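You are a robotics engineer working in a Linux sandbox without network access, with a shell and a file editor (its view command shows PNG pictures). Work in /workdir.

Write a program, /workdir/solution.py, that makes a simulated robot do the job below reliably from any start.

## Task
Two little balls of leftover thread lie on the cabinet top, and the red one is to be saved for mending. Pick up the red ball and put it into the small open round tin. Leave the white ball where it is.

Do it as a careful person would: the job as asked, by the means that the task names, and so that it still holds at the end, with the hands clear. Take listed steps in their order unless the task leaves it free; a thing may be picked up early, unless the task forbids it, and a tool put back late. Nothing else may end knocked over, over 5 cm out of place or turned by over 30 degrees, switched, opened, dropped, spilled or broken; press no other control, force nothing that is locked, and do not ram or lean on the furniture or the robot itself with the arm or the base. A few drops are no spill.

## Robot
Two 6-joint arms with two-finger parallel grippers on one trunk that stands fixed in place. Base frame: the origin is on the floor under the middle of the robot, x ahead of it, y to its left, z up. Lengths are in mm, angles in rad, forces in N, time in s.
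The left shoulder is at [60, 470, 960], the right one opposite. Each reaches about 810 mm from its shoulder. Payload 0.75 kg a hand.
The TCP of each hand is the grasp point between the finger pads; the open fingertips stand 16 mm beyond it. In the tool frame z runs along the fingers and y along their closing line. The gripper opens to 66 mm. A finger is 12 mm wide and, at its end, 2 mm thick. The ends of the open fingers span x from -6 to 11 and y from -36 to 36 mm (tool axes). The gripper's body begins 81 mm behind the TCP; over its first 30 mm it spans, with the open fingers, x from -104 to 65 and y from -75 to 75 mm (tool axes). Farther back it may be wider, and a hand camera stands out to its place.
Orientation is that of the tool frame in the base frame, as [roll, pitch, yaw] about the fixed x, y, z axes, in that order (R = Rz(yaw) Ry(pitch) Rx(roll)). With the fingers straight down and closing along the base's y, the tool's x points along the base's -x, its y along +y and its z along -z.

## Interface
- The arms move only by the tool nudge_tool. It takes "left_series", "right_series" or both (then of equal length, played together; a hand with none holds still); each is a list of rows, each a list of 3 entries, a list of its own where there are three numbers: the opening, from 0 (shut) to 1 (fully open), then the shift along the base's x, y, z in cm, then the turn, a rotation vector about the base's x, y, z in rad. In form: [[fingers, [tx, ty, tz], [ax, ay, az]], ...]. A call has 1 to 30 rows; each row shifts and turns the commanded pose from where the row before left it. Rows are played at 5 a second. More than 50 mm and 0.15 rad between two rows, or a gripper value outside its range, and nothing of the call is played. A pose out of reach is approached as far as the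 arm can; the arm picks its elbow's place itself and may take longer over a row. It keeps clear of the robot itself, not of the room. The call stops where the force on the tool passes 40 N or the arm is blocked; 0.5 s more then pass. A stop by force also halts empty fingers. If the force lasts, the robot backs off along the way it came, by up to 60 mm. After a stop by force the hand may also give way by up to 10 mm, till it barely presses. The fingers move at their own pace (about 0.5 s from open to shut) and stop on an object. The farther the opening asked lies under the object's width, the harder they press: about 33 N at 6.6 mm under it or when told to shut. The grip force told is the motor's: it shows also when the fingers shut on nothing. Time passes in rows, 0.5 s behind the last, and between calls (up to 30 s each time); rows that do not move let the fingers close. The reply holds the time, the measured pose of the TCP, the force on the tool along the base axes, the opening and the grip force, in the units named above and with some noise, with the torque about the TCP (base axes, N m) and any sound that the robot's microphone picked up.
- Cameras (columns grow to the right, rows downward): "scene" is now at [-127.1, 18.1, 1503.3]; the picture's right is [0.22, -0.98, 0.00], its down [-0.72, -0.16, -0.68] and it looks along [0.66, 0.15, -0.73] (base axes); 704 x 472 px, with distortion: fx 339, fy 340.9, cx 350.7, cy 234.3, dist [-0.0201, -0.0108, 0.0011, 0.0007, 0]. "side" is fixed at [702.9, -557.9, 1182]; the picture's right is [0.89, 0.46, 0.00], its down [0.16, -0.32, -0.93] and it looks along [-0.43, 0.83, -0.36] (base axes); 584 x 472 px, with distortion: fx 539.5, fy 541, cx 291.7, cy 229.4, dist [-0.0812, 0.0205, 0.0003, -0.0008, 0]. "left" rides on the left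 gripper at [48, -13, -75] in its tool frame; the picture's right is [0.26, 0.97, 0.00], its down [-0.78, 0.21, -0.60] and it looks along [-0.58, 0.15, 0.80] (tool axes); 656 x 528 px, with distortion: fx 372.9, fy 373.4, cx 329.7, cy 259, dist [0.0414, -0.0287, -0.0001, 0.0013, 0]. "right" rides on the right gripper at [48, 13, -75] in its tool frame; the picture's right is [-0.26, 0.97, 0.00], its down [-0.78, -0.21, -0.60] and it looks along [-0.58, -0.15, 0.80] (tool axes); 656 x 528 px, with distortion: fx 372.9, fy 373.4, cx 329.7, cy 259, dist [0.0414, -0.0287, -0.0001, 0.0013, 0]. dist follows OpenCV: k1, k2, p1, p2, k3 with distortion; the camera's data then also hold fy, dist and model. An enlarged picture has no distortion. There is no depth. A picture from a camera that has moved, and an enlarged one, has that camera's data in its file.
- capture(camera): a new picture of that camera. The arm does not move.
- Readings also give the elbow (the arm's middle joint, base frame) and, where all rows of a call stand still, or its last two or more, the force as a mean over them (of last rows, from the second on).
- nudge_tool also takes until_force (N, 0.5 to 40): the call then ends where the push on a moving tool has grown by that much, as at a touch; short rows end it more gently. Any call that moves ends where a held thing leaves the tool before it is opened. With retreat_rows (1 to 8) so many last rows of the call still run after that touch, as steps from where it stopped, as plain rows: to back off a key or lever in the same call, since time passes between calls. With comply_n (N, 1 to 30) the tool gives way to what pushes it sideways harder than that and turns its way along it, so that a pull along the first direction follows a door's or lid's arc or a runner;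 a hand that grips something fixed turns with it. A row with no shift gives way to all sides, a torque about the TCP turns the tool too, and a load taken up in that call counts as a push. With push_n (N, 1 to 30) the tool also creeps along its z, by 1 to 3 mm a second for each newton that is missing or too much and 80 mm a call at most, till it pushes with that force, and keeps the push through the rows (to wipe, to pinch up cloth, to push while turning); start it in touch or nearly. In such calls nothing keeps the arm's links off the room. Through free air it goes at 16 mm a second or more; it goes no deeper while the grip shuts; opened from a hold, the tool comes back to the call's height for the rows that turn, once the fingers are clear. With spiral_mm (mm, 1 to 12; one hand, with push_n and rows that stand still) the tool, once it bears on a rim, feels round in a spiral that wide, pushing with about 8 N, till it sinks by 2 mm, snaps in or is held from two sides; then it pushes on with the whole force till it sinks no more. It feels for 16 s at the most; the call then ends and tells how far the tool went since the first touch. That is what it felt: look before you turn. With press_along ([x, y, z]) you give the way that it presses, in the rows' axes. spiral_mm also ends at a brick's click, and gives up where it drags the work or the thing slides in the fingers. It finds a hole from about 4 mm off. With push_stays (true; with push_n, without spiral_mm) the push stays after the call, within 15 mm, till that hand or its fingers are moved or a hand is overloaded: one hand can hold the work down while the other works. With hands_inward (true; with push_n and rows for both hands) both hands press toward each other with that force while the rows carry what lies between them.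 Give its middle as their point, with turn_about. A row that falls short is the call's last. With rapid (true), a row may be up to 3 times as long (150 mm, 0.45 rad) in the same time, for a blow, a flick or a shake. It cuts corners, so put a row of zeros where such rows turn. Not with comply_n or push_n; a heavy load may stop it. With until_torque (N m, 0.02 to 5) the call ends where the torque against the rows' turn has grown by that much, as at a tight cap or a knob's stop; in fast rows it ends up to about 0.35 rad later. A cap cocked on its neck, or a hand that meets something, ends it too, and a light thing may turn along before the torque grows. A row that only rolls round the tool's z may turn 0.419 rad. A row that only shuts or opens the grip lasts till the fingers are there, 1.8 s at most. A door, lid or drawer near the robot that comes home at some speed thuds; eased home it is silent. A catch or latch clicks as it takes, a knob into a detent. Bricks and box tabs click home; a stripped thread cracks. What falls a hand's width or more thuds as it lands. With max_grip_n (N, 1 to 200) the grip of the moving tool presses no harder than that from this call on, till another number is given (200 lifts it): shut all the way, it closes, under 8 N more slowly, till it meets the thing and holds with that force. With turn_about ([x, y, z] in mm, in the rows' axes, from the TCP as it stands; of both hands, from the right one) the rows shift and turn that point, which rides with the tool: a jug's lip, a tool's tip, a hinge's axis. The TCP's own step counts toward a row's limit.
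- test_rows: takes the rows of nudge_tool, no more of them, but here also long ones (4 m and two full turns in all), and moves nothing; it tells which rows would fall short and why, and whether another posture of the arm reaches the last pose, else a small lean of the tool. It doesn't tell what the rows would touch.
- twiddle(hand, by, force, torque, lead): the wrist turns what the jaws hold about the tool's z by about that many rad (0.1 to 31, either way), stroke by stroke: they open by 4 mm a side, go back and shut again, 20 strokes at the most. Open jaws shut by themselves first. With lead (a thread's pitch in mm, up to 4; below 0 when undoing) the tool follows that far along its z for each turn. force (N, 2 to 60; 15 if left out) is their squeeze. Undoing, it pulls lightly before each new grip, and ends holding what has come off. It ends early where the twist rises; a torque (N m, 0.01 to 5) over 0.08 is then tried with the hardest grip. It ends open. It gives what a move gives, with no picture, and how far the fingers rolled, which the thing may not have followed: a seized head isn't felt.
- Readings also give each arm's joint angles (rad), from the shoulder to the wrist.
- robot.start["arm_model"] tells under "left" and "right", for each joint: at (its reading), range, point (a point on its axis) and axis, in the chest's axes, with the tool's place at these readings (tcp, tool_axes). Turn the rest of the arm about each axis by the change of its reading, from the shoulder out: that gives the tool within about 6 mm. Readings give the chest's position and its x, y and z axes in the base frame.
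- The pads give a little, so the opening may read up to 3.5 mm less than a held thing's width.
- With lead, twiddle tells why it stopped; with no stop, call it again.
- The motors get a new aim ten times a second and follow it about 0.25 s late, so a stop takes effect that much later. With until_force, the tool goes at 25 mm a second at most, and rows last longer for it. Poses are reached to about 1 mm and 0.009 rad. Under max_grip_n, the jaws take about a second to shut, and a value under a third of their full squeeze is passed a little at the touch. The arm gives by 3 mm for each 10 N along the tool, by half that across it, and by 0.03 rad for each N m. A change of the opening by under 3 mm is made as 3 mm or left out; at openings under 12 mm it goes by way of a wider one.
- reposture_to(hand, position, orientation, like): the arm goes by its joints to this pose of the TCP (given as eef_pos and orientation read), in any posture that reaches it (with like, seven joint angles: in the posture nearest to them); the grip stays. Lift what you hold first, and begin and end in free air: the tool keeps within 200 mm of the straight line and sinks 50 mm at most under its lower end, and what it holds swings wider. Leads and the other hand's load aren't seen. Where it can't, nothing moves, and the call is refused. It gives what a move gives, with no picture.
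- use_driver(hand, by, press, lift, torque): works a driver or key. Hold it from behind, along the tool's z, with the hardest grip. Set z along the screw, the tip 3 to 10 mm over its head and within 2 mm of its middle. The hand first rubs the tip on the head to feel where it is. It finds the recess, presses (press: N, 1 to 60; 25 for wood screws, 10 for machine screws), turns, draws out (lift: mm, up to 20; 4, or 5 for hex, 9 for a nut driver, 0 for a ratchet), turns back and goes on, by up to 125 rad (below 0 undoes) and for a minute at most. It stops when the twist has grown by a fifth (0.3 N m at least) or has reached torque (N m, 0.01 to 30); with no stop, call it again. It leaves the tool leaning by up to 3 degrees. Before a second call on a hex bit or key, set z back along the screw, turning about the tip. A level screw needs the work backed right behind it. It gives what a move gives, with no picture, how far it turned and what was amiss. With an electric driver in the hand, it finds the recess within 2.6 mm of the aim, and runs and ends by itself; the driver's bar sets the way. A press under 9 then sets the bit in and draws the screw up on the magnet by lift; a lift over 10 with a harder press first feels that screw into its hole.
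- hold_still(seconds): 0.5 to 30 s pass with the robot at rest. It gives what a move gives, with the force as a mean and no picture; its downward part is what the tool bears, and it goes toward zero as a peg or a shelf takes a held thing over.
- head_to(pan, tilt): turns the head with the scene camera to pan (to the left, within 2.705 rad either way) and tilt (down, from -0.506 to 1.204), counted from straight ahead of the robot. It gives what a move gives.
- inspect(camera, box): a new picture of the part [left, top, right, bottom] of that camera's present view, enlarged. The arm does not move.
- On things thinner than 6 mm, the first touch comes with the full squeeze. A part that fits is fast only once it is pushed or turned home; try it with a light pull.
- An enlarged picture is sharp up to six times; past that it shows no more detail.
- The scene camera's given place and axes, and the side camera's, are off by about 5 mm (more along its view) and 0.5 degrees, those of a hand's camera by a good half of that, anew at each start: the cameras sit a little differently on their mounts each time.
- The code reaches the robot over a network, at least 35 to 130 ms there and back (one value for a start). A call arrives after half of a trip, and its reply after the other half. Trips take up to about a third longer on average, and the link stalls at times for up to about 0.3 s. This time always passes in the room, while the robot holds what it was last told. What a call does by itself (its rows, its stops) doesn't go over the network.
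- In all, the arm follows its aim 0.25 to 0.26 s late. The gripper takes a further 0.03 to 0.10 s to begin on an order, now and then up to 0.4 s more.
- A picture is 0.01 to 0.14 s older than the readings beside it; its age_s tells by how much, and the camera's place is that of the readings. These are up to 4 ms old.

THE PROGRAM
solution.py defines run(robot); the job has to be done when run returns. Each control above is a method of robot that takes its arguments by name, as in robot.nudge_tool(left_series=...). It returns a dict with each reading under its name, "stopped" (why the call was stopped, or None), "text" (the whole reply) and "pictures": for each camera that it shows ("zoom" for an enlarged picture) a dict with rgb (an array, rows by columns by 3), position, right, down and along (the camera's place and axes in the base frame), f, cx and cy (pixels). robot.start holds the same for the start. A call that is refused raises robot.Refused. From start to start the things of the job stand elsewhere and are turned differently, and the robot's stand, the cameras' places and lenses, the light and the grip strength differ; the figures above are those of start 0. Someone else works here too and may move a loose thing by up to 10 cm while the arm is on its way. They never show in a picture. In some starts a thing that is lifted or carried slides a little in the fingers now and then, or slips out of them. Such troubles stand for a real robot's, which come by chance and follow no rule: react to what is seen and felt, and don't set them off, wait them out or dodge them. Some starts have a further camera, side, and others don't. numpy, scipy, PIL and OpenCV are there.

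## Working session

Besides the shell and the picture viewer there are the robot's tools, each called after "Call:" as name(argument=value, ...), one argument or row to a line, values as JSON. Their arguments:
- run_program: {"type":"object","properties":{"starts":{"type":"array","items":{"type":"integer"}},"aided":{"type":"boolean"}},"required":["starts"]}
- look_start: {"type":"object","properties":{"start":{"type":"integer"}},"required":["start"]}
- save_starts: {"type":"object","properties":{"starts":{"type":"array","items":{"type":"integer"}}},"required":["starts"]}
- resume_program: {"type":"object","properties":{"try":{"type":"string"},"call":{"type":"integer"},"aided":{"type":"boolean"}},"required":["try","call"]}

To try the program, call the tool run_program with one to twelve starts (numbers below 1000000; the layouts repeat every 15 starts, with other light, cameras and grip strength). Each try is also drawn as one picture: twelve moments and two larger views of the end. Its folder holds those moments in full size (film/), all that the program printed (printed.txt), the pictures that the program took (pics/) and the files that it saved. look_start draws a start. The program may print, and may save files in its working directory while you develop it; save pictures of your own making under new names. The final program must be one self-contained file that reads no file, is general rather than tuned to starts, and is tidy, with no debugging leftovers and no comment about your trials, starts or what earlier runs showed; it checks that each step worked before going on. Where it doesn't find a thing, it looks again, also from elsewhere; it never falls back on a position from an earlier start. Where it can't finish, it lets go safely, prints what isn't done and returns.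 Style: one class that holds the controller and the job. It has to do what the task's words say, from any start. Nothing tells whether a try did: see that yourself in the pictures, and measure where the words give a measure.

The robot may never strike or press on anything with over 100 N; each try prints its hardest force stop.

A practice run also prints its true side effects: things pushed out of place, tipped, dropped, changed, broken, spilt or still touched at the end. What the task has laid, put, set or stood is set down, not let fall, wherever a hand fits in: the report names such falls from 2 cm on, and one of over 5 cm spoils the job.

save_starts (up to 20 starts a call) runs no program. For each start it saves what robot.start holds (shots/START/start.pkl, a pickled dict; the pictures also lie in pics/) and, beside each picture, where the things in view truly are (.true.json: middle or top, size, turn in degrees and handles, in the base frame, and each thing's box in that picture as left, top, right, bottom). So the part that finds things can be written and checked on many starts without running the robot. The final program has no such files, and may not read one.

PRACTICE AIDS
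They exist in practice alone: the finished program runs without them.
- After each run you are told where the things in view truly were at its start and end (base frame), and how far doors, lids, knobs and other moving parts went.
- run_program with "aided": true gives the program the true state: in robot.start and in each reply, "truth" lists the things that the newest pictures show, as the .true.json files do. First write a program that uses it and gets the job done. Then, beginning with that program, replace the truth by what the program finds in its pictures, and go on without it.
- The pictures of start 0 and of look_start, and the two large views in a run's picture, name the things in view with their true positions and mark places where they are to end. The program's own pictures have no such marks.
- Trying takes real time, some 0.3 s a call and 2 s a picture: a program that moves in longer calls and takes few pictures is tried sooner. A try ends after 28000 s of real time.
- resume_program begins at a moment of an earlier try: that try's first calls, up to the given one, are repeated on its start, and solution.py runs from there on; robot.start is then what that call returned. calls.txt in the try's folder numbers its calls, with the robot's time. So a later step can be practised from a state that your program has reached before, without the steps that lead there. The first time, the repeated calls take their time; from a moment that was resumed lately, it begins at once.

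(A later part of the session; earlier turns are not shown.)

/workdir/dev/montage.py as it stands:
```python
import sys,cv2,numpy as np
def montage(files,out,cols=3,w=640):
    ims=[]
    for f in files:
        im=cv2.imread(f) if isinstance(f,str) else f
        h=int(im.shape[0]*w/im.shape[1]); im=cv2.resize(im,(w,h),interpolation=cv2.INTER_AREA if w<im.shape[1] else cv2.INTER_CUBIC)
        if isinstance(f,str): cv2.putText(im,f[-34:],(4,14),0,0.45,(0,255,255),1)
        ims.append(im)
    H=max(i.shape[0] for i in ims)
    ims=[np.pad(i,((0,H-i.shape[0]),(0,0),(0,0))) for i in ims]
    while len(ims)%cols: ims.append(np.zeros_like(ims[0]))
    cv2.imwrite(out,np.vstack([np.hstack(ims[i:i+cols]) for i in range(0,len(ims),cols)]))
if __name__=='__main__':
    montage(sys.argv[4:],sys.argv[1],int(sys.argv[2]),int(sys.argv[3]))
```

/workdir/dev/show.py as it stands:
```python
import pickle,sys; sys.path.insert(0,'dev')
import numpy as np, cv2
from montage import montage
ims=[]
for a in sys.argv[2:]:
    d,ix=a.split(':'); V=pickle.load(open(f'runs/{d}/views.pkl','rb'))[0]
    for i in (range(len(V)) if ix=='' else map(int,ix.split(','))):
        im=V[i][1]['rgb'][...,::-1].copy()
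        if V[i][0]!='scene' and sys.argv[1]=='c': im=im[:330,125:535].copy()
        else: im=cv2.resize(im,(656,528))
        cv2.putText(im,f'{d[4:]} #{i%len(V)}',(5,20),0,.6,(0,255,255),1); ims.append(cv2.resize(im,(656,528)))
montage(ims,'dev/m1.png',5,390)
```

```bash
cd /workdir && sed -n 20,42p runs/013_start305/log.txt | cut -c1-220; echo; tail -22 runs/013_start302/log.txt; python3 dev/show.py f 013_start305:7,8,9,10,11 013_start302:19,20,21,22 013_start300:30
```

```text
  22.8    see#6 right tin 40 w step 0.2   [431.5 -70.5] top 773.6 hd 0.5 
  22.8    see#6 right ball 1 w step 0.2   [ 425.1 -165.6] top 773.2 hd 0.5 nw 3
  24.6 move r [ 425.3 -162.3  800.7] yaw 86 lean -0 d 20 err [ 0.4 -0.8  0.4] rot 6 gap 49.9 F [2.3, 1.3, 5.2]
  26.1 move r [ 425.3 -162.3  792.7] yaw 86 lean -0 d 8 err [-1.2  0.6 -0.2] rot 8 gap 49.9 F [3.0, 2.8, 5.6]
  27.1 settled [-0.9  0.3 -0.1]
  30.5 fingers right 0 gap 21.2 force 4.2 tip h 3.3
  32.7 move r [ 424.8 -161.9  859.2] yaw 86 lean 0 d 67 err [2.1 1.8 0.9] rot 1 gap 21.2 F [-1.4, -1.8, -9.3]
  32.7 red share 0.98
  32.7 inject tin [-30.   -0.5]
  34.6 move r [402.  -70.1 865.2] yaw 61 lean -0 d 94 err [ 0.4 -0.5 -3.5] rot 12 gap 21.2 F [-15.5, -18.9, -0.4]
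  36.1 move r [402.  -70.1 841.2] yaw 61 lean -0 d 20 err [ 0.2 -1.2 -0.3] rot 4 gap 21.2 F [3.4, 5.3, 5.9]
  36.1    see#8 right tin 21 p step 0.2   [401.6 -70.8] top 772.6 hd 0.3 
  37.9 move r [402.1 -70.  818.8] yaw 61 lean -0 d 22 err [ 0.7  0.2 10. ] rot 12 gap 21.2 F [6.5, 7.0, 16.6]
  39.8 move r [402.1 -70.  810.8] yaw 61 lean -0 d 18 err [ 2.8  2.5 17.5] rot 31 gap 21.2 F [-4.1, -5.0, 29.1]
  41.3 move r [402.1 -70.  810.8] yaw 61 lean -0 d 18 err [ 3.3  3.  18.1] rot 35 gap 21.2 F [-3.0, -4.0, 2.2]
  41.3 SETBACK the right arm stopped in row 5 (right hand): the force on the tool passed its limit at 40 N (the readings are from after the stop); the commanded pose is now the measured one
  42.8 move r [404.7 -67.7 858.7] yaw 60 lean 2 d 30 err [ 0.3  0.3 -4.2] rot 2 gap 21.2 F [-3.2, -2.8, -9.7]
  44.6 move r [397.6  36.9 862.6] yaw 80 lean 11 d 105 err [-0.3 -0.9 -3.7] rot 9 gap 21.2 F [-17.5, -25.7, -1.7]
  44.6    see#11 scene tin 46 w step 33.4 MOVED  [434.8 -66.5] top 772.7  
  46.4 move r [378.7  35.2 863.1] yaw 75 lean 6 d 19 err [0.3 0.1 0.9] rot 3 gap 21.2 F [-18.2, -29.4, -3.2]
  48.9 move r [380.3  41.1 803.4] yaw 75 lean 6 d 61 err [-0.3 -0.7  0.3] rot 7 gap 21.2 F [0.5, 0.2, 4.8]
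  50.6 move r [380.5  41.9 795.5] yaw 75 lean 6 d 8 err [ 0.1 -1.  -1.2] rot 5 gap 21.2 F [-9.2, -17.0, 1.6]
  51.5 settled [ 0.3 -1.1 -1. ]

  81.0 fingers right 0 gap 21.6 force 5.5 tip h 6.9
  83.2 move r [401.2   0.9 854.1] yaw 66 lean 3 d 63 err [ 0.7  1.7 -5.7] rot 9 gap 20.9 F [0.7, 0.5, -8.9]
  83.2 red share 0.90
  85.9 move r [ 505.7 -153.7  860. ] yaw 47 lean -0 d 188 err [1.3 1.1 1.8] rot 7 gap 20.9 F [22.5, 15.8, -3.8]
  85.9    see#19 right tin 30 w step 0.1   [ 505.1 -154.5] top 768.6 hd 0.7 
  87.7 move r [ 505.8 -153.8  836.6] yaw 47 lean -0 d 26 err [-1.2 -1.8  1.6] rot 5 gap 20.9 F [2.7, 2.1, 4.8]
  87.7    see#20 right tin 27 w step 0.0   [ 505.1 -154.5] top 768.8 hd 0.6 
  89.5 move r [ 505.8 -153.8  814.8] yaw 47 lean -0 d 24 err [-0.5 -1.  -0.6] rot 4 gap 20.9 F [-8.3, -7.0, 3.4]
  90.8 move r [ 505.8 -153.8  806.8] yaw 47 lean -0 d 8 err [-2.2 -1.2 -0. ] rot 9 gap 20.9 F [-3.3, -2.1, 4.0]
  92.0 move r [ 505.8 -153.8  806.8] yaw 47 lean -0 d 3 err [2.5 3.7 1.9] rot 15 gap 20.9 F [-19.7, -13.2, 1.0]
  93.6 move r [ 505.8 -153.8  806.8] yaw 47 lean -0 d 5 err [-1.7 -4.  -2.9] rot 18 gap 20.9 F [20.0, 14.1, -5.6]
  94.6 settled [-2.3 -4.1 -2. ]
  96.2 fingers right 26.9 gap 26.3 force 0.1 tip h 21.2
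  97.8 fingers right 22.8 gap 23.3 force 0.1 tip h 21.2
  99.8 move r [ 504.3 -157.1  854.7] yaw 47 lean -1 d 49 err [ 3.1  2.3 -2.1] rot 10 gap 23.3 F [1.4, 0.4, -8.2]
  99.8 red share 0.00
 101.8 move r [ 507.7 -154.5  894.7] yaw 47 lean -0 d 42 err [0.9 0.9 0.4] rot 3 gap 66.0 F [1.1, 0.0, -8.5]
 103.0 move r [ 505.8 -153.8  916.8] yaw 47 lean -0 d 22 err [1.6 2.7 0.8] rot 2 gap 66.0 F [1.4, 1.4, -8.7]
 103.0    see#22 right tin 48 w step 5.0   [ 503.4 -159.2] top 768.8 hd 0.5 
 103.0    see#22 right ball 1 w step 189.1 MOVED  [ 501.1 -160.5] top 768.8 hd 0.5 nw 135
 106.4 move r [ 245.  -151.1 1040. ] yaw 40 lean -0 d 289 err [ 0.  -0.3 11.5] rot 14 gap 66.0 F [9.4, 13.6, 3.5]
 108.8 move r [ 230 -330 1080] yaw 40 lean -0 d 181 err [-0.7 -2.   4.3] rot 12 gap 66.0 F [7.8, 8.7, 5.5]
```

View /workdir/dev/m1.png

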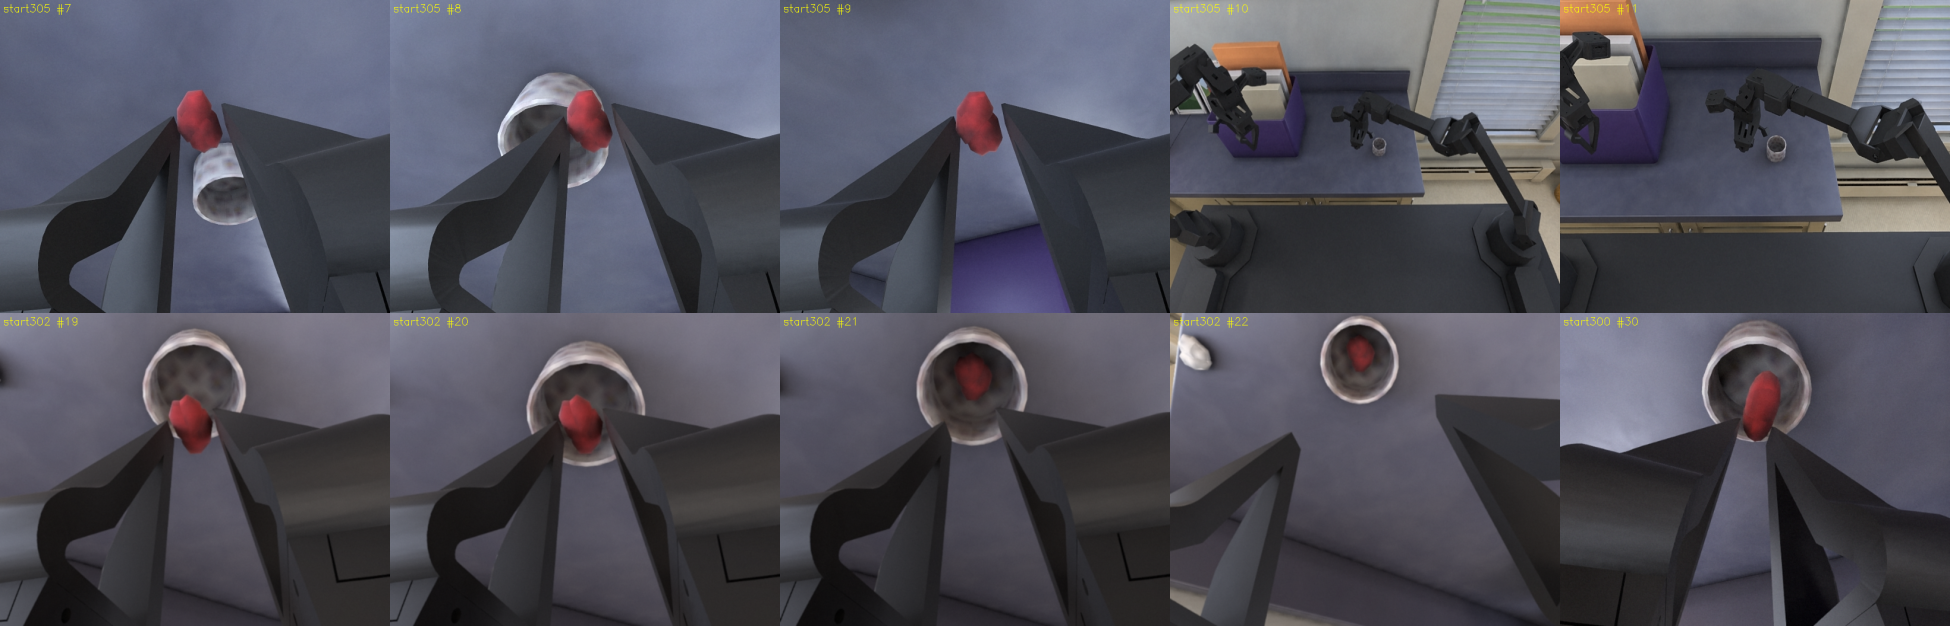

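```bash
cd /workdir && cat -n dev/job.py | sed -n 1,380p
```

```text
     1	"""Pick up the red ball of thread and set it down in the small open tin.
     2	
     3	Lengths are in mm and angles in rad. Places are in the base frame unless marked as tool frame.
     4	"""
     5	import cv2
     6	import numpy as np
     7	from scipy.spatial.transform import Rotation
     8	
     9	# The arms.
    10	SIDES = {"left": 1, "right": -1}
    11	JOINTS = [0, 1, 3, 4, 5, 6]
    12	STICTION = np.array([2, 22, 8, 2, 4, 2]) * 1e-3  # how far a moving joint trails its aim
    13	ARM_LENGTH = 606  # from the shoulder to the wrist
    14	WRIST_REACH = 588
    15	LEAST_WRIST_BEND = 0.35
    16	WRIST_TO_TCP = 200
    17	MAX_LEAN = 0.9
    18	GATE, PARK, PARK_YAW = np.array([245, 100, 1040]), np.array([230, 330, 1080]), 0.69  # for the left arm
    19	HANDOVER = np.array([400, 0])  # both arms reach round here
    20	HEAD_TILT = 0.92
    21	PLATFORM_FRONT, PLATFORM_TOP = 180, 855  # the deck that the arms stand on
    22	
    23	# The hand, in the tool frame.
    24	FULL_GAP = 66
    25	TIP = np.array([3.3, 0, 16])
    26	TIP_HALF_WIDTH = 5.2
    27	FINGER_SKEW = 0.13  # a finger's middle runs back from its tip toward -x by that much
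    28	GRIP_FORCE = 6
    29	# Straight edges and outline of a finger; y counts outward from its pad.
    30	FINGER_EDGES = np.array([
    31	    [[-1.9, -0.3, 16], [8.5, -0.2, 16]], [[-1.9, -0.3, 16], [-12.5, 2.6, -14]],
    32	    [[7.9, 1.9, 16], [13.9, 14.7, -14]], [[1.6, 1.7, -1.2], [-6.4, 3.8, -24]],
    33	    [[1.6, 1.7, -1.2], [5.8, 4.2, -24]]])
    34	FINGER_HULL = np.array([[-3, -1, 17], [10, -1, 17], [10, 3, 17], [-3, 3, 17],
    35	                        [-36, -1, -62], [22, -1, -62], [22, 38, -62], [-36, 38, -62]])
    36	# Spheres (x, y, z, radius) round the fingers, the rail, the camera, the drive and the wrist.
    37	HAND_SPHERES = np.array([
    38	    [3, -32, 6, 10], [3, 32, 6, 10], [0, -38, -18, 16], [0, 38, -18, 16],
    39	    [0, -42, -50, 26], [0, 42, -50, 26], [0, -55, -95, 30], [0, 55, -95, 30],
    40	    [52, 0, -90, 28], [-85, 0, -118, 42], [0, 0, -140, 45], [0, 0, -200, 50]])
    41	
    42	# The things.
    43	USUAL_TOP = 760  # first guess for the height of the cabinet top, which is then measured
    44	BALL_RADIUS, BALL_HEIGHT, BALL_AREA = 14, 15, 480
    45	TIN_RADIUS, RIM_RADIUS, RIM_WIDTH, TIN_HEIGHT = 30, 28.3, 3, 40
    46	HEIGHTS = {"ball": BALL_HEIGHT / 2, "tin": TIN_HEIGHT}
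    47	GRASP_CLEARANCE = 4  # of the fingertips over the top
    48	RELEASE = 6  # how far the fingers part to let go in the tin
    49	FITTING_GAPS, FITTING_DEPTHS = (27, 36), (18, 10)  # how deep the tapered fingers go into the tin
    50	LEAN_LIFT, LEAN_SHIFT = 10, 7  # leaning fingers go in less deep and keep off the near rim
    51	CARRY_HEIGHT = TIN_HEIGHT + 30
    52	LOOKOUT = 110
    53	
    54	# The part of the room in the arms' reach, mapped at one cell a millimetre.
    55	MAP_CORNER = np.array([150, -500])
    56	MAP_CELLS = np.stack(np.meshgrid(np.arange(700), np.arange(1000)), -1).astype(np.float32) + MAP_CORNER
    57	
    58	# The belief holds the joints' zero errors, the head camera's pose error, the top and the things.
    59	SLOTS = {"left": slice(0, 6), "right": slice(6, 12), "scene": slice(12, 18),
    60	         "top": 18, "ball": slice(19, 21), "tin": slice(21, 23)}
    61	JOINT_DOUBT = np.array([0.03, 0.03, 0.03, 0.06, 0.04, 0.06])
    62	TCP_DOUBT = 8
    63	HANDOVER_COST = 2
    64	ROUNDS = 8
    65	
    66	
    67	class ThreadSaver:
    68	    """Finds the ball and the tin, calibrates the arms on them and does the job."""
    69	
    70	    def __init__(self, robot):
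    71	        self.robot = robot
    72	        self.readings = robot.start
    73	        self.arms = {hand: self.arm_model(hand) for hand in SIDES}
    74	        self.trail = {hand: np.zeros(6) for hand in SIDES}
    75	        self.opening = dict.fromkeys(SIDES, 1.0)
    76	        self.camera_shift = {}
    77	        self.belief = np.zeros(23)
    78	        self.belief[SLOTS["top"]] = USUAL_TOP
    79	        self.doubt = np.diag(np.r_[np.zeros(12), [6] * 3, [0.009] * 3, 100, [1000] * 4] ** 2)
    80	        for hand in SIDES:
    81	            moves = self.forward(hand, self.joints(hand))[2][:3]
    82	            certainty = np.diag(JOINT_DOUBT ** -2) + moves.T @ moves / TCP_DOUBT ** 2
    83	            self.doubt[SLOTS[hand], SLOTS[hand]] = np.linalg.inv(certainty)
    84	        self.found = set()
    85	        self.narrow_way = 0.0
    86	        self.insertion = FITTING_DEPTHS[0]
    87	        self.scraps = np.zeros(MAP_CELLS.shape[:2], bool)
    88	        self.box = np.zeros(MAP_CELLS.shape[:2], bool)
    89	
    90	    # ---------------------------------------------------------------- kinematics
    91	
    92	    def arm_model(self, hand):
    93	        model = self.readings["arm_model"][hand]
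    94	        chest, axes = np.array(self.readings["chest position"]), np.array(self.readings["chest axes"])
    95	        return {"at": np.array(model["at"])[JOINTS],
    96	                "points": np.array(model["point"])[JOINTS] @ axes + chest,
    97	                "axes": np.array(model["axis"])[JOINTS] @ axes,
    98	                "tcp": np.array(model["tcp"]) @ axes + chest,
    99	                "tool": Rotation.from_matrix((np.array(model["tool_axes"]) @ axes).T).as_matrix()}
   100	
   101	    def forward(self, hand, angles):
   102	        """The TCP's place, the tool's axes and the Jacobian at these joint angles."""
   103	        arm = self.arms[hand]
   104	        steps = Rotation.from_rotvec(arm["axes"] * (angles - arm["at"])[:, None]).as_matrix()
   105	        turn, shift, pivots, axes = np.eye(3), np.zeros(3), [], []
   106	        for step, point, axis in zip(steps, arm["points"], arm["axes"]):
   107	            pivots.append(turn @ point + shift)
   108	            axes.append(turn @ axis)
   109	            turn, shift = turn @ step, shift + turn @ (point - step @ point)
   110	        place = turn @ arm["tcp"] + shift
   111	        return place, turn @ arm["tool"], np.c_[np.cross(axes, place - pivots), axes].T
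   112	
   113	    def inverse(self, hand, place, tool, angles):
   114	        """The joint angles, next to the given ones, that bring the tool to this pose."""
   115	        for _ in range(30):
   116	            now, now_tool, jacobian = self.forward(hand, angles)
   117	            step = np.linalg.solve(jacobian, np.r_[place - now, self.turn_between(now_tool, tool)])
   118	            if np.abs(step).max() < 1e-5:
   119	                return angles
   120	            angles = angles + step / max(1, np.abs(step).max() / 0.3)
   121	        raise RuntimeError(f"the {hand} arm does not reach {np.round(place)}")
   122	
   123	    def joints(self, hand):
   124	        """The joint angles that fit the tool's pose as it is read."""
   125	        tool = Rotation.from_euler("xyz", self.readings[f"{hand}_orientation"]).as_matrix()
   126	        angles = np.array(self.readings[f"{hand}_joint angles"])[JOINTS]
   127	        return self.inverse(hand, np.array(self.readings[f"{hand}_eef_pos"]), tool, angles)
   128	
   129	    def pose(self, hand):
   130	        """The calibrated pose of the tool."""
   131	        return self.forward(hand, self.joints(hand) + self.belief[SLOTS[hand]])[:2]
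   132	
   133	    def gap(self, hand):
   134	        return self.readings[f"{hand}_finger_gap"]
   135	
   136	    @staticmethod
   137	    def turn_between(first, second):
   138	        return Rotation.from_matrix(second @ first.T).as_rotvec()
   139	
   140	    @staticmethod
   141	    def downward(yaw, lean=0.0):
   142	        """Tool axes with the fingers down, leaning toward yaw, and a level closing line."""
   143	        return Rotation.from_euler("ZY", np.stack([yaw, -lean], -1)).as_matrix() @ np.diag([-1.0, 1, -1])
   144	
   145	    # ---------------------------------------------------------------- seeing
   146	
   147	    def photograph(self, camera):
   148	        """A picture without distortion, with its camera's data and a mask of its clear part."""
   149	        if camera == "scene":
   150	            whole = self.robot.capture(camera=camera)["pictures"][camera]
   151	            view = self.make_view(whole, camera)
   152	            corners = MAP_CELLS[[0, 0, -1, -1], [0, -1, 0, -1]]
   153	            pixels = self.project(view, corners, self.top).clip(0, whole["rgb"].shape[1::-1])
   154	            box = np.r_[pixels.min(0), pixels.max(0)].astype(int).tolist()
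   155	            return self.make_view(self.robot.inspect(camera=camera, box=box)["pictures"]["zoom"], camera)
   156	        return self.make_view(self.robot.capture(camera=camera)["pictures"][camera], camera)
   157	
   158	    def make_view(self, picture, camera):
   159	        lens = np.array([[picture["f"], 0, picture["cx"]],
   160	                         [0, picture.get("fy", picture["f"]), picture["cy"]], [0, 0, 1]])
   161	        distortion = np.array(picture.get("dist", np.zeros(5)), float)
   162	        rgb = picture["rgb"].astype(np.float32)
   163	        view = {"camera": camera, "lens": lens, "rgb": cv2.undistort(rgb, lens, distortion),
   164	                "clear": cv2.undistort(np.ones(rgb.shape[:2], np.float32), lens, distortion),
   165	                "origin": np.array(picture["position"], float),
   166	                "axes": np.array([picture["right"], picture["down"], picture["along"]], float)}
   167	        if camera in SIDES:
   168	            view["joints"] = self.joints(camera)
   169	            place, tool, _ = self.forward(camera, view["joints"])
   170	            view["origin"], view["axes"] = (view["origin"] - place) @ tool, view["axes"] @ tool
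   171	            if camera not in self.camera_shift:
   172	                self.camera_shift[camera] = self.fit_fingers(view)
   173	            view["origin"] += self.camera_shift[camera]
   174	            for finger in self.on_fingers(FINGER_HULL, self.gap(camera)):
   175	                outline = self.to_pixels(view, view["origin"], view["axes"], finger)
   176	                cv2.fillConvexPoly(view["clear"], cv2.convexHull(outline.astype(np.int32)), 0)
   177	        return view
   178	
   179	    @staticmethod
   180	    def on_fingers(points, gap):
   181	        return np.array([(points + [0, gap / 2, 0]) * [1, side, 1] for side in (-1, 1)])
   182	
   183	    def fit_fingers(self, view):
   184	        """How far the hand camera sits off its stated place, from where it shows the fingers' edges."""
   185	        edges = self.on_fingers(FINGER_EDGES, self.gap(view["camera"])).reshape(-1, 2, 1, 3)
   186	        points = edges[:, 0] + np.linspace(0.12, 0.88, 10)[:, None] * (edges[:, 1] - edges[:, 0])
   187	        pixels = self.to_pixels(view, view["origin"], view["axes"], points)
   188	        across = (pixels[:, -1:] - pixels[:, :1])[..., ::-1] * [1, -1]
   189	        across /= np.linalg.norm(across, axis=-1, keepdims=True)
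   190	        shift = np.zeros(3)
   191	        for step, count, blur in ((1.0, 11, 2.5), (0.25, 6, 1.0)):
   192	            image = cv2.GaussianBlur(np.log(view["rgb"] + 12), (0, 0), blur)
   193	            line = np.arange(-count, count + 1) * step
   194	            shifts = shift + np.stack(np.meshgrid(line, line, line), -1).reshape(-1, 3)
   195	            pixels = self.to_pixels(view, view["origin"] + shifts[:, None, None], view["axes"], points)
   196	            one, other = (self.sample(image, (pixels + side * across).reshape(len(shifts), -1, 2))
   197	                          for side in (-1.2 * blur, 1.2 * blur))
   198	            shift = shifts[np.sqrt(np.linalg.norm(one - other, axis=-1)).mean(1).argmax()]
   199	        return shift
   200	
   201	    def camera_pose(self, view):
   202	        """The camera's calibrated place and axes, and how they follow the errors of its carrier."""
   203	        errors = self.belief[SLOTS[view["camera"]]]
   204	        if view["camera"] == "scene":
   205	            origin = view["origin"] + errors[:3]
   206	            return origin, Rotation.from_rotvec(errors[3:]).apply(view["axes"]), origin, np.eye(6)
   207	        place, tool, jacobian = self.forward(view["camera"], view["joints"] + errors)
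   208	        return place + tool @ view["origin"], view["axes"] @ tool.T, place, jacobian
   209	
   210	    @staticmethod
   211	    def to_pixels(view, origin, axes, points):
   212	        local = (points - origin) @ (view["lens"] @ axes).T
   213	        return np.where(local[..., 2:] > 1, local[..., :2] / np.maximum(local[..., 2:], 1), -10)
   214	
   215	    def project(self, view, spots, height):
   216	        """The pixels that show these spots of a level plane."""
   217	        origin, axes = self.camera_pose(view)[:2]
   218	        points = np.concatenate([spots, np.full(spots.shape[:-1] + (1,), height)], -1)
   219	        return self.to_pixels(view, origin, axes, points)
   220	
   221	    @staticmethod
   222	    def sample(image, pixels):
   223	        return cv2.remap(image, pixels.astype(np.float32), None, cv2.INTER_LINEAR)
   224	
   225	    def overhead(self, view, height, spots=MAP_CELLS):
   226	        """The picture as a map of a level plane, and the cells of it that are in clear view."""
   227	        pixels = self.project(view, spots, height)
   228	        return self.sample(view["rgb"], pixels), self.sample(view["clear"], pixels) > 0.99
   229	
   230	    @staticmethod
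   231	    def is_red(rgb):
   232	        red, green, blue = np.moveaxis(rgb, -1, 0)
   233	        return (red > 1.5 * green + 6) & (np.abs(green - blue) < 0.4 * (red - green))
   234	
   235	    @staticmethod
   236	    def blobs(mask, least):
   237	        """The patches of a map that could be a ball, of which at least that share shows."""
   238	        mask = cv2.morphologyEx(mask.astype(np.uint8), cv2.MORPH_OPEN, np.ones((int(30 * least),) * 2))
   239	        count, labels, stats, _ = cv2.connectedComponentsWithStats(mask)
   240	        return [labels == k for k in range(1, count)
   241	                if least < stats[k, 4] / BALL_AREA < 3 and stats[k, 2:4].max() < 5 * BALL_RADIUS]
   242	
   243	    def find_ball(self, view):
   244	        """The red ball's spot, its pixel and whether all of the ball shows, or None."""
   245	        height = self.top + HEIGHTS["ball"]
   246	        rgb, clear = self.overhead(view, height)
   247	        dull, patches = 0.45 * np.percentile(rgb[clear, 1], 30), []
   248	        for cells in self.blobs(self.is_red(rgb) & clear & ~self.box, 0.12):
   249	            red, green, blue = np.median(rgb[cells], 0)
   250	            if red - green > dull and red > 1.8 * green and green - blue < 0.12 * (red - green):
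   251	                patches.append(MAP_CELLS[cells])
   252	        if not patches:
   253	            return None
   254	        patch = min(patches, key=lambda spots: abs(np.log(len(spots) / BALL_AREA))
   255	                    + np.linalg.norm(spots.mean(0) - self.spot("ball")) / 400)
   256	        middle = patch.mean(0)
   257	        origin = self.camera_pose(view)[0]
   258	        slant = (middle - origin[:2]) / (origin[2] - height) * BALL_HEIGHT / 4
   259	        spread, ways = np.linalg.eigh(np.cov(patch.T) - np.outer(slant, slant))
   260	        border = middle + (patch - middle) * 1.2
   261	        whole = (4 * np.pi * np.sqrt(max(spread.prod(), 0)) > 0.7 * BALL_AREA
   262	                 and self.overhead(view, height, border[None])[1].all())
   263	        if whole:
   264	            self.narrow_way = np.arctan2(ways[1, 0], ways[0, 0])
   265	        return middle, self.project(view, middle[None], height), whole
   266	
   267	    def find_tin(self, view):
   268	        """The tin's spot, pixels along its bright rim and whether enough of that shows, or None."""
   269	        height = self.top + TIN_HEIGHT
   270	        rgb, clear = self.overhead(view, height)
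   271	        plan = cv2.GaussianBlur(np.log(rgb.mean(-1) + 8), (0, 0), 1.0)
   272	        angles = np.linspace(0, 2 * np.pi, 48, endpoint=False)
   273	        ways = np.c_[np.cos(angles), np.sin(angles)]
   274	        radii = RIM_RADIUS * np.array([0.86, 0.93, 1, 1.07, 1.14])
   275	        votes = np.zeros(radii.shape + plan.shape, np.float32)
   276	
   277	        def shifted(image, by):
   278	            return np.roll(image, np.round(by).astype(int), (1, 0))
   279	
   280	        for way in ways[:24:2]:
   281	            ridge = (plan - np.maximum(shifted(plan, 4 * way), shifted(plan, -4 * way))).clip(0, 0.12) * clear
   282	            for tally, radius in zip(votes, radii):
   283	                tally += shifted(ridge, radius * way) + shifted(ridge, -radius * way)
   284	        circles = [(self.spot("tin"), RIM_RADIUS)]
   285	        for _ in range(3):
   286	            size, row, column = np.unravel_index(votes.argmax(), votes.shape)
   287	            circles.append((MAP_CELLS[row, column], radii[size]))
   288	            votes[:, max(row - 8, 0):row + 8, max(column - 8, 0):column + 8] = 0
   289	        _, rim = max((self.trace_rim(view, *circle, ways) for circle in circles), key=lambda trace: trace[0])
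   290	        if not len(rim):
   291	            return None
   292	        middle = np.linalg.lstsq(np.c_[2 * rim, np.ones(len(rim))], (rim ** 2).sum(1), rcond=None)[0][:2]
   293	        return middle, self.project(view, rim, height), len(rim) > 0.45 * len(ways)
   294	
   295	    def trace_rim(self, view, middle, radius, ways):
   296	        """The strength of a thin bright ring near this circle and spots on its crest, if there is one."""
   297	        step = 0.25
   298	        radii = radius + np.arange(-10, 10, step)
   299	        rgb, clear = self.overhead(view, self.top + TIN_HEIGHT, middle + radii[:, None] * ways[:, None])
   300	        grey = cv2.GaussianBlur(rgb.mean(-1), (13, 1), 2) + 8
   301	        half = int(RIM_WIDTH / 2 / step)
   302	        slope = np.gradient(grey, axis=1)
   303	        crest = np.roll(slope, half, 1) - np.roll(slope, -half, 1)
   304	        inward, outward = (np.log(grey / np.roll(grey, by * half, 1)) for by in (2, -2))
   305	        stands_out = (np.minimum(inward, outward) > 0.03) | ((inward > 0.2) & (outward > -0.1))
   306	        hidden = (~clear | self.is_red(rgb)).astype(np.uint8)
   307	        shown = cv2.dilate(hidden, np.ones((1, 4 * half + 1))) == 0
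   308	        shapes = np.c_[np.ones(len(ways)), ways, ways[:, 0] ** 2 - ways[:, 1] ** 2, ways.prod(1)]
   309	        each, curve = np.arange(len(ways)), np.full(len(ways), radius)
   310	        for window in (4, 2.5, 1.5):
   311	            best = np.where(np.abs(radii - curve[:, None]) < window, crest, -np.inf).argmax(1)
   312	            good = (shown & stands_out)[each, best]
   313	            fit = np.linalg.solve(shapes[good].T @ shapes[good] + np.diag([0.05, 0.05, 0.05, 2, 0.5]),
   314	                                  shapes[good].T @ (radii[best] - radius)[good])
   315	            curve = radius + shapes @ fit
   316	        good &= np.abs(radii[best] - curve) < 0.8
   317	        good &= good.sum() > max(0.33 * len(ways), 0.65 * shown[each, best].sum())
   318	        return crest[each, best][good].sum(), (middle + radii[best, None] * ways)[good]
   319	
   320	    def map_box(self, view):
   321	        """Mark where the tall purple file box stands."""
   322	        rgb, clear = self.overhead(view, self.top)
   323	        red, green, blue = np.moveaxis(cv2.blur(rgb, (7, 7)) / np.median(rgb[clear], 0), -1, 0)
   324	        purple = ((blue > 1.27 * green) & (red > 1.1 * green) & clear).astype(np.uint8)
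   325	        cells = cv2.findNonZero(cv2.morphologyEx(purple, cv2.MORPH_OPEN, np.ones((21, 21))))
   326	        if cells is not None:
   327	            self.box = cv2.fillConvexPoly(np.zeros_like(purple), cv2.convexHull(cells), 1) > 0
   328	
   329	    def map_scraps(self, view):
   330	        """Mark the white ball and anything like it, to keep the fingers off."""
   331	        rgb, clear = self.overhead(view, self.top + HEIGHTS["ball"])
   332	        pale = rgb.min(-1).astype(np.uint8)
   333	        pale[~clear] = np.median(pale[clear])
   334	        self.scraps[clear] = False
   335	        for cells in self.blobs(pale > 1.2 * cv2.medianBlur(pale, 61) + 5, 0.4):
   336	            self.scraps |= cells
   337	
   338	    def look(self, camera):
   339	        """Take a picture and learn from it. Returns it, with the things that it shows under "found"."""
   340	        view = self.photograph(camera)
   341	        finders = {"tin": self.find_tin}
   342	        if not any(map(self.holds, SIDES)):
   343	            finders["ball"] = self.find_ball
   344	            self.map_scraps(view)
   345	        view["found"] = set()
   346	        for thing, finder in finders.items():
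   347	            sighting = finder(view)
   348	            if sighting and self.learn(view, thing, *sighting):
   349	                view["found"].add(thing)
   350	        self.found |= view["found"]
   351	        return view
   352	
   353	    def sights(self, hand, thing):
   354	        """Look for a thing with the hand's camera and, failing that, with the head's."""
   355	        return any(thing in self.look(camera)["found"] for camera in (hand, "scene"))
   356	
   357	    def red_in_tin(self, view):
   358	        rgb, clear = self.overhead(view, self.top + TIN_HEIGHT)
   359	        mouth = np.linalg.norm(MAP_CELLS - self.spot("tin"), axis=-1) < RIM_RADIUS - RIM_WIDTH
   360	        return "tin" in view["found"] and (self.is_red(rgb) & clear & mouth).sum() > 0.1 * BALL_AREA
   361	
   362	    def red_in_fingers(self, view):
   363	        column, row = self.to_pixels(view, view["origin"], view["axes"], TIP).astype(int)
   364	        return self.is_red(view["rgb"][row:row + 40, column - 25:column + 25]).mean() > 0.2
   365	
   366	    # ---------------------------------------------------------------- believing
   367	
   368	    @property
   369	    def top(self):
   370	        return self.belief[SLOTS["top"]]
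   371	
   372	    def spot(self, thing):
   373	        return self.belief[SLOTS[thing]].copy()
   374	
   375	    def cast(self, view, pixels, height):
   376	        """Where the rays of these pixels meet a level plane, and their slopes."""
   377	        origin, axes = self.camera_pose(view)[:2]
   378	        rays = np.c_[pixels, np.ones(len(pixels))] @ np.linalg.inv(view["lens"]).T @ axes
   379	        slopes = rays / rays[:, 2:]
   380	        return origin + slopes * (height - origin[2]), slopes
```

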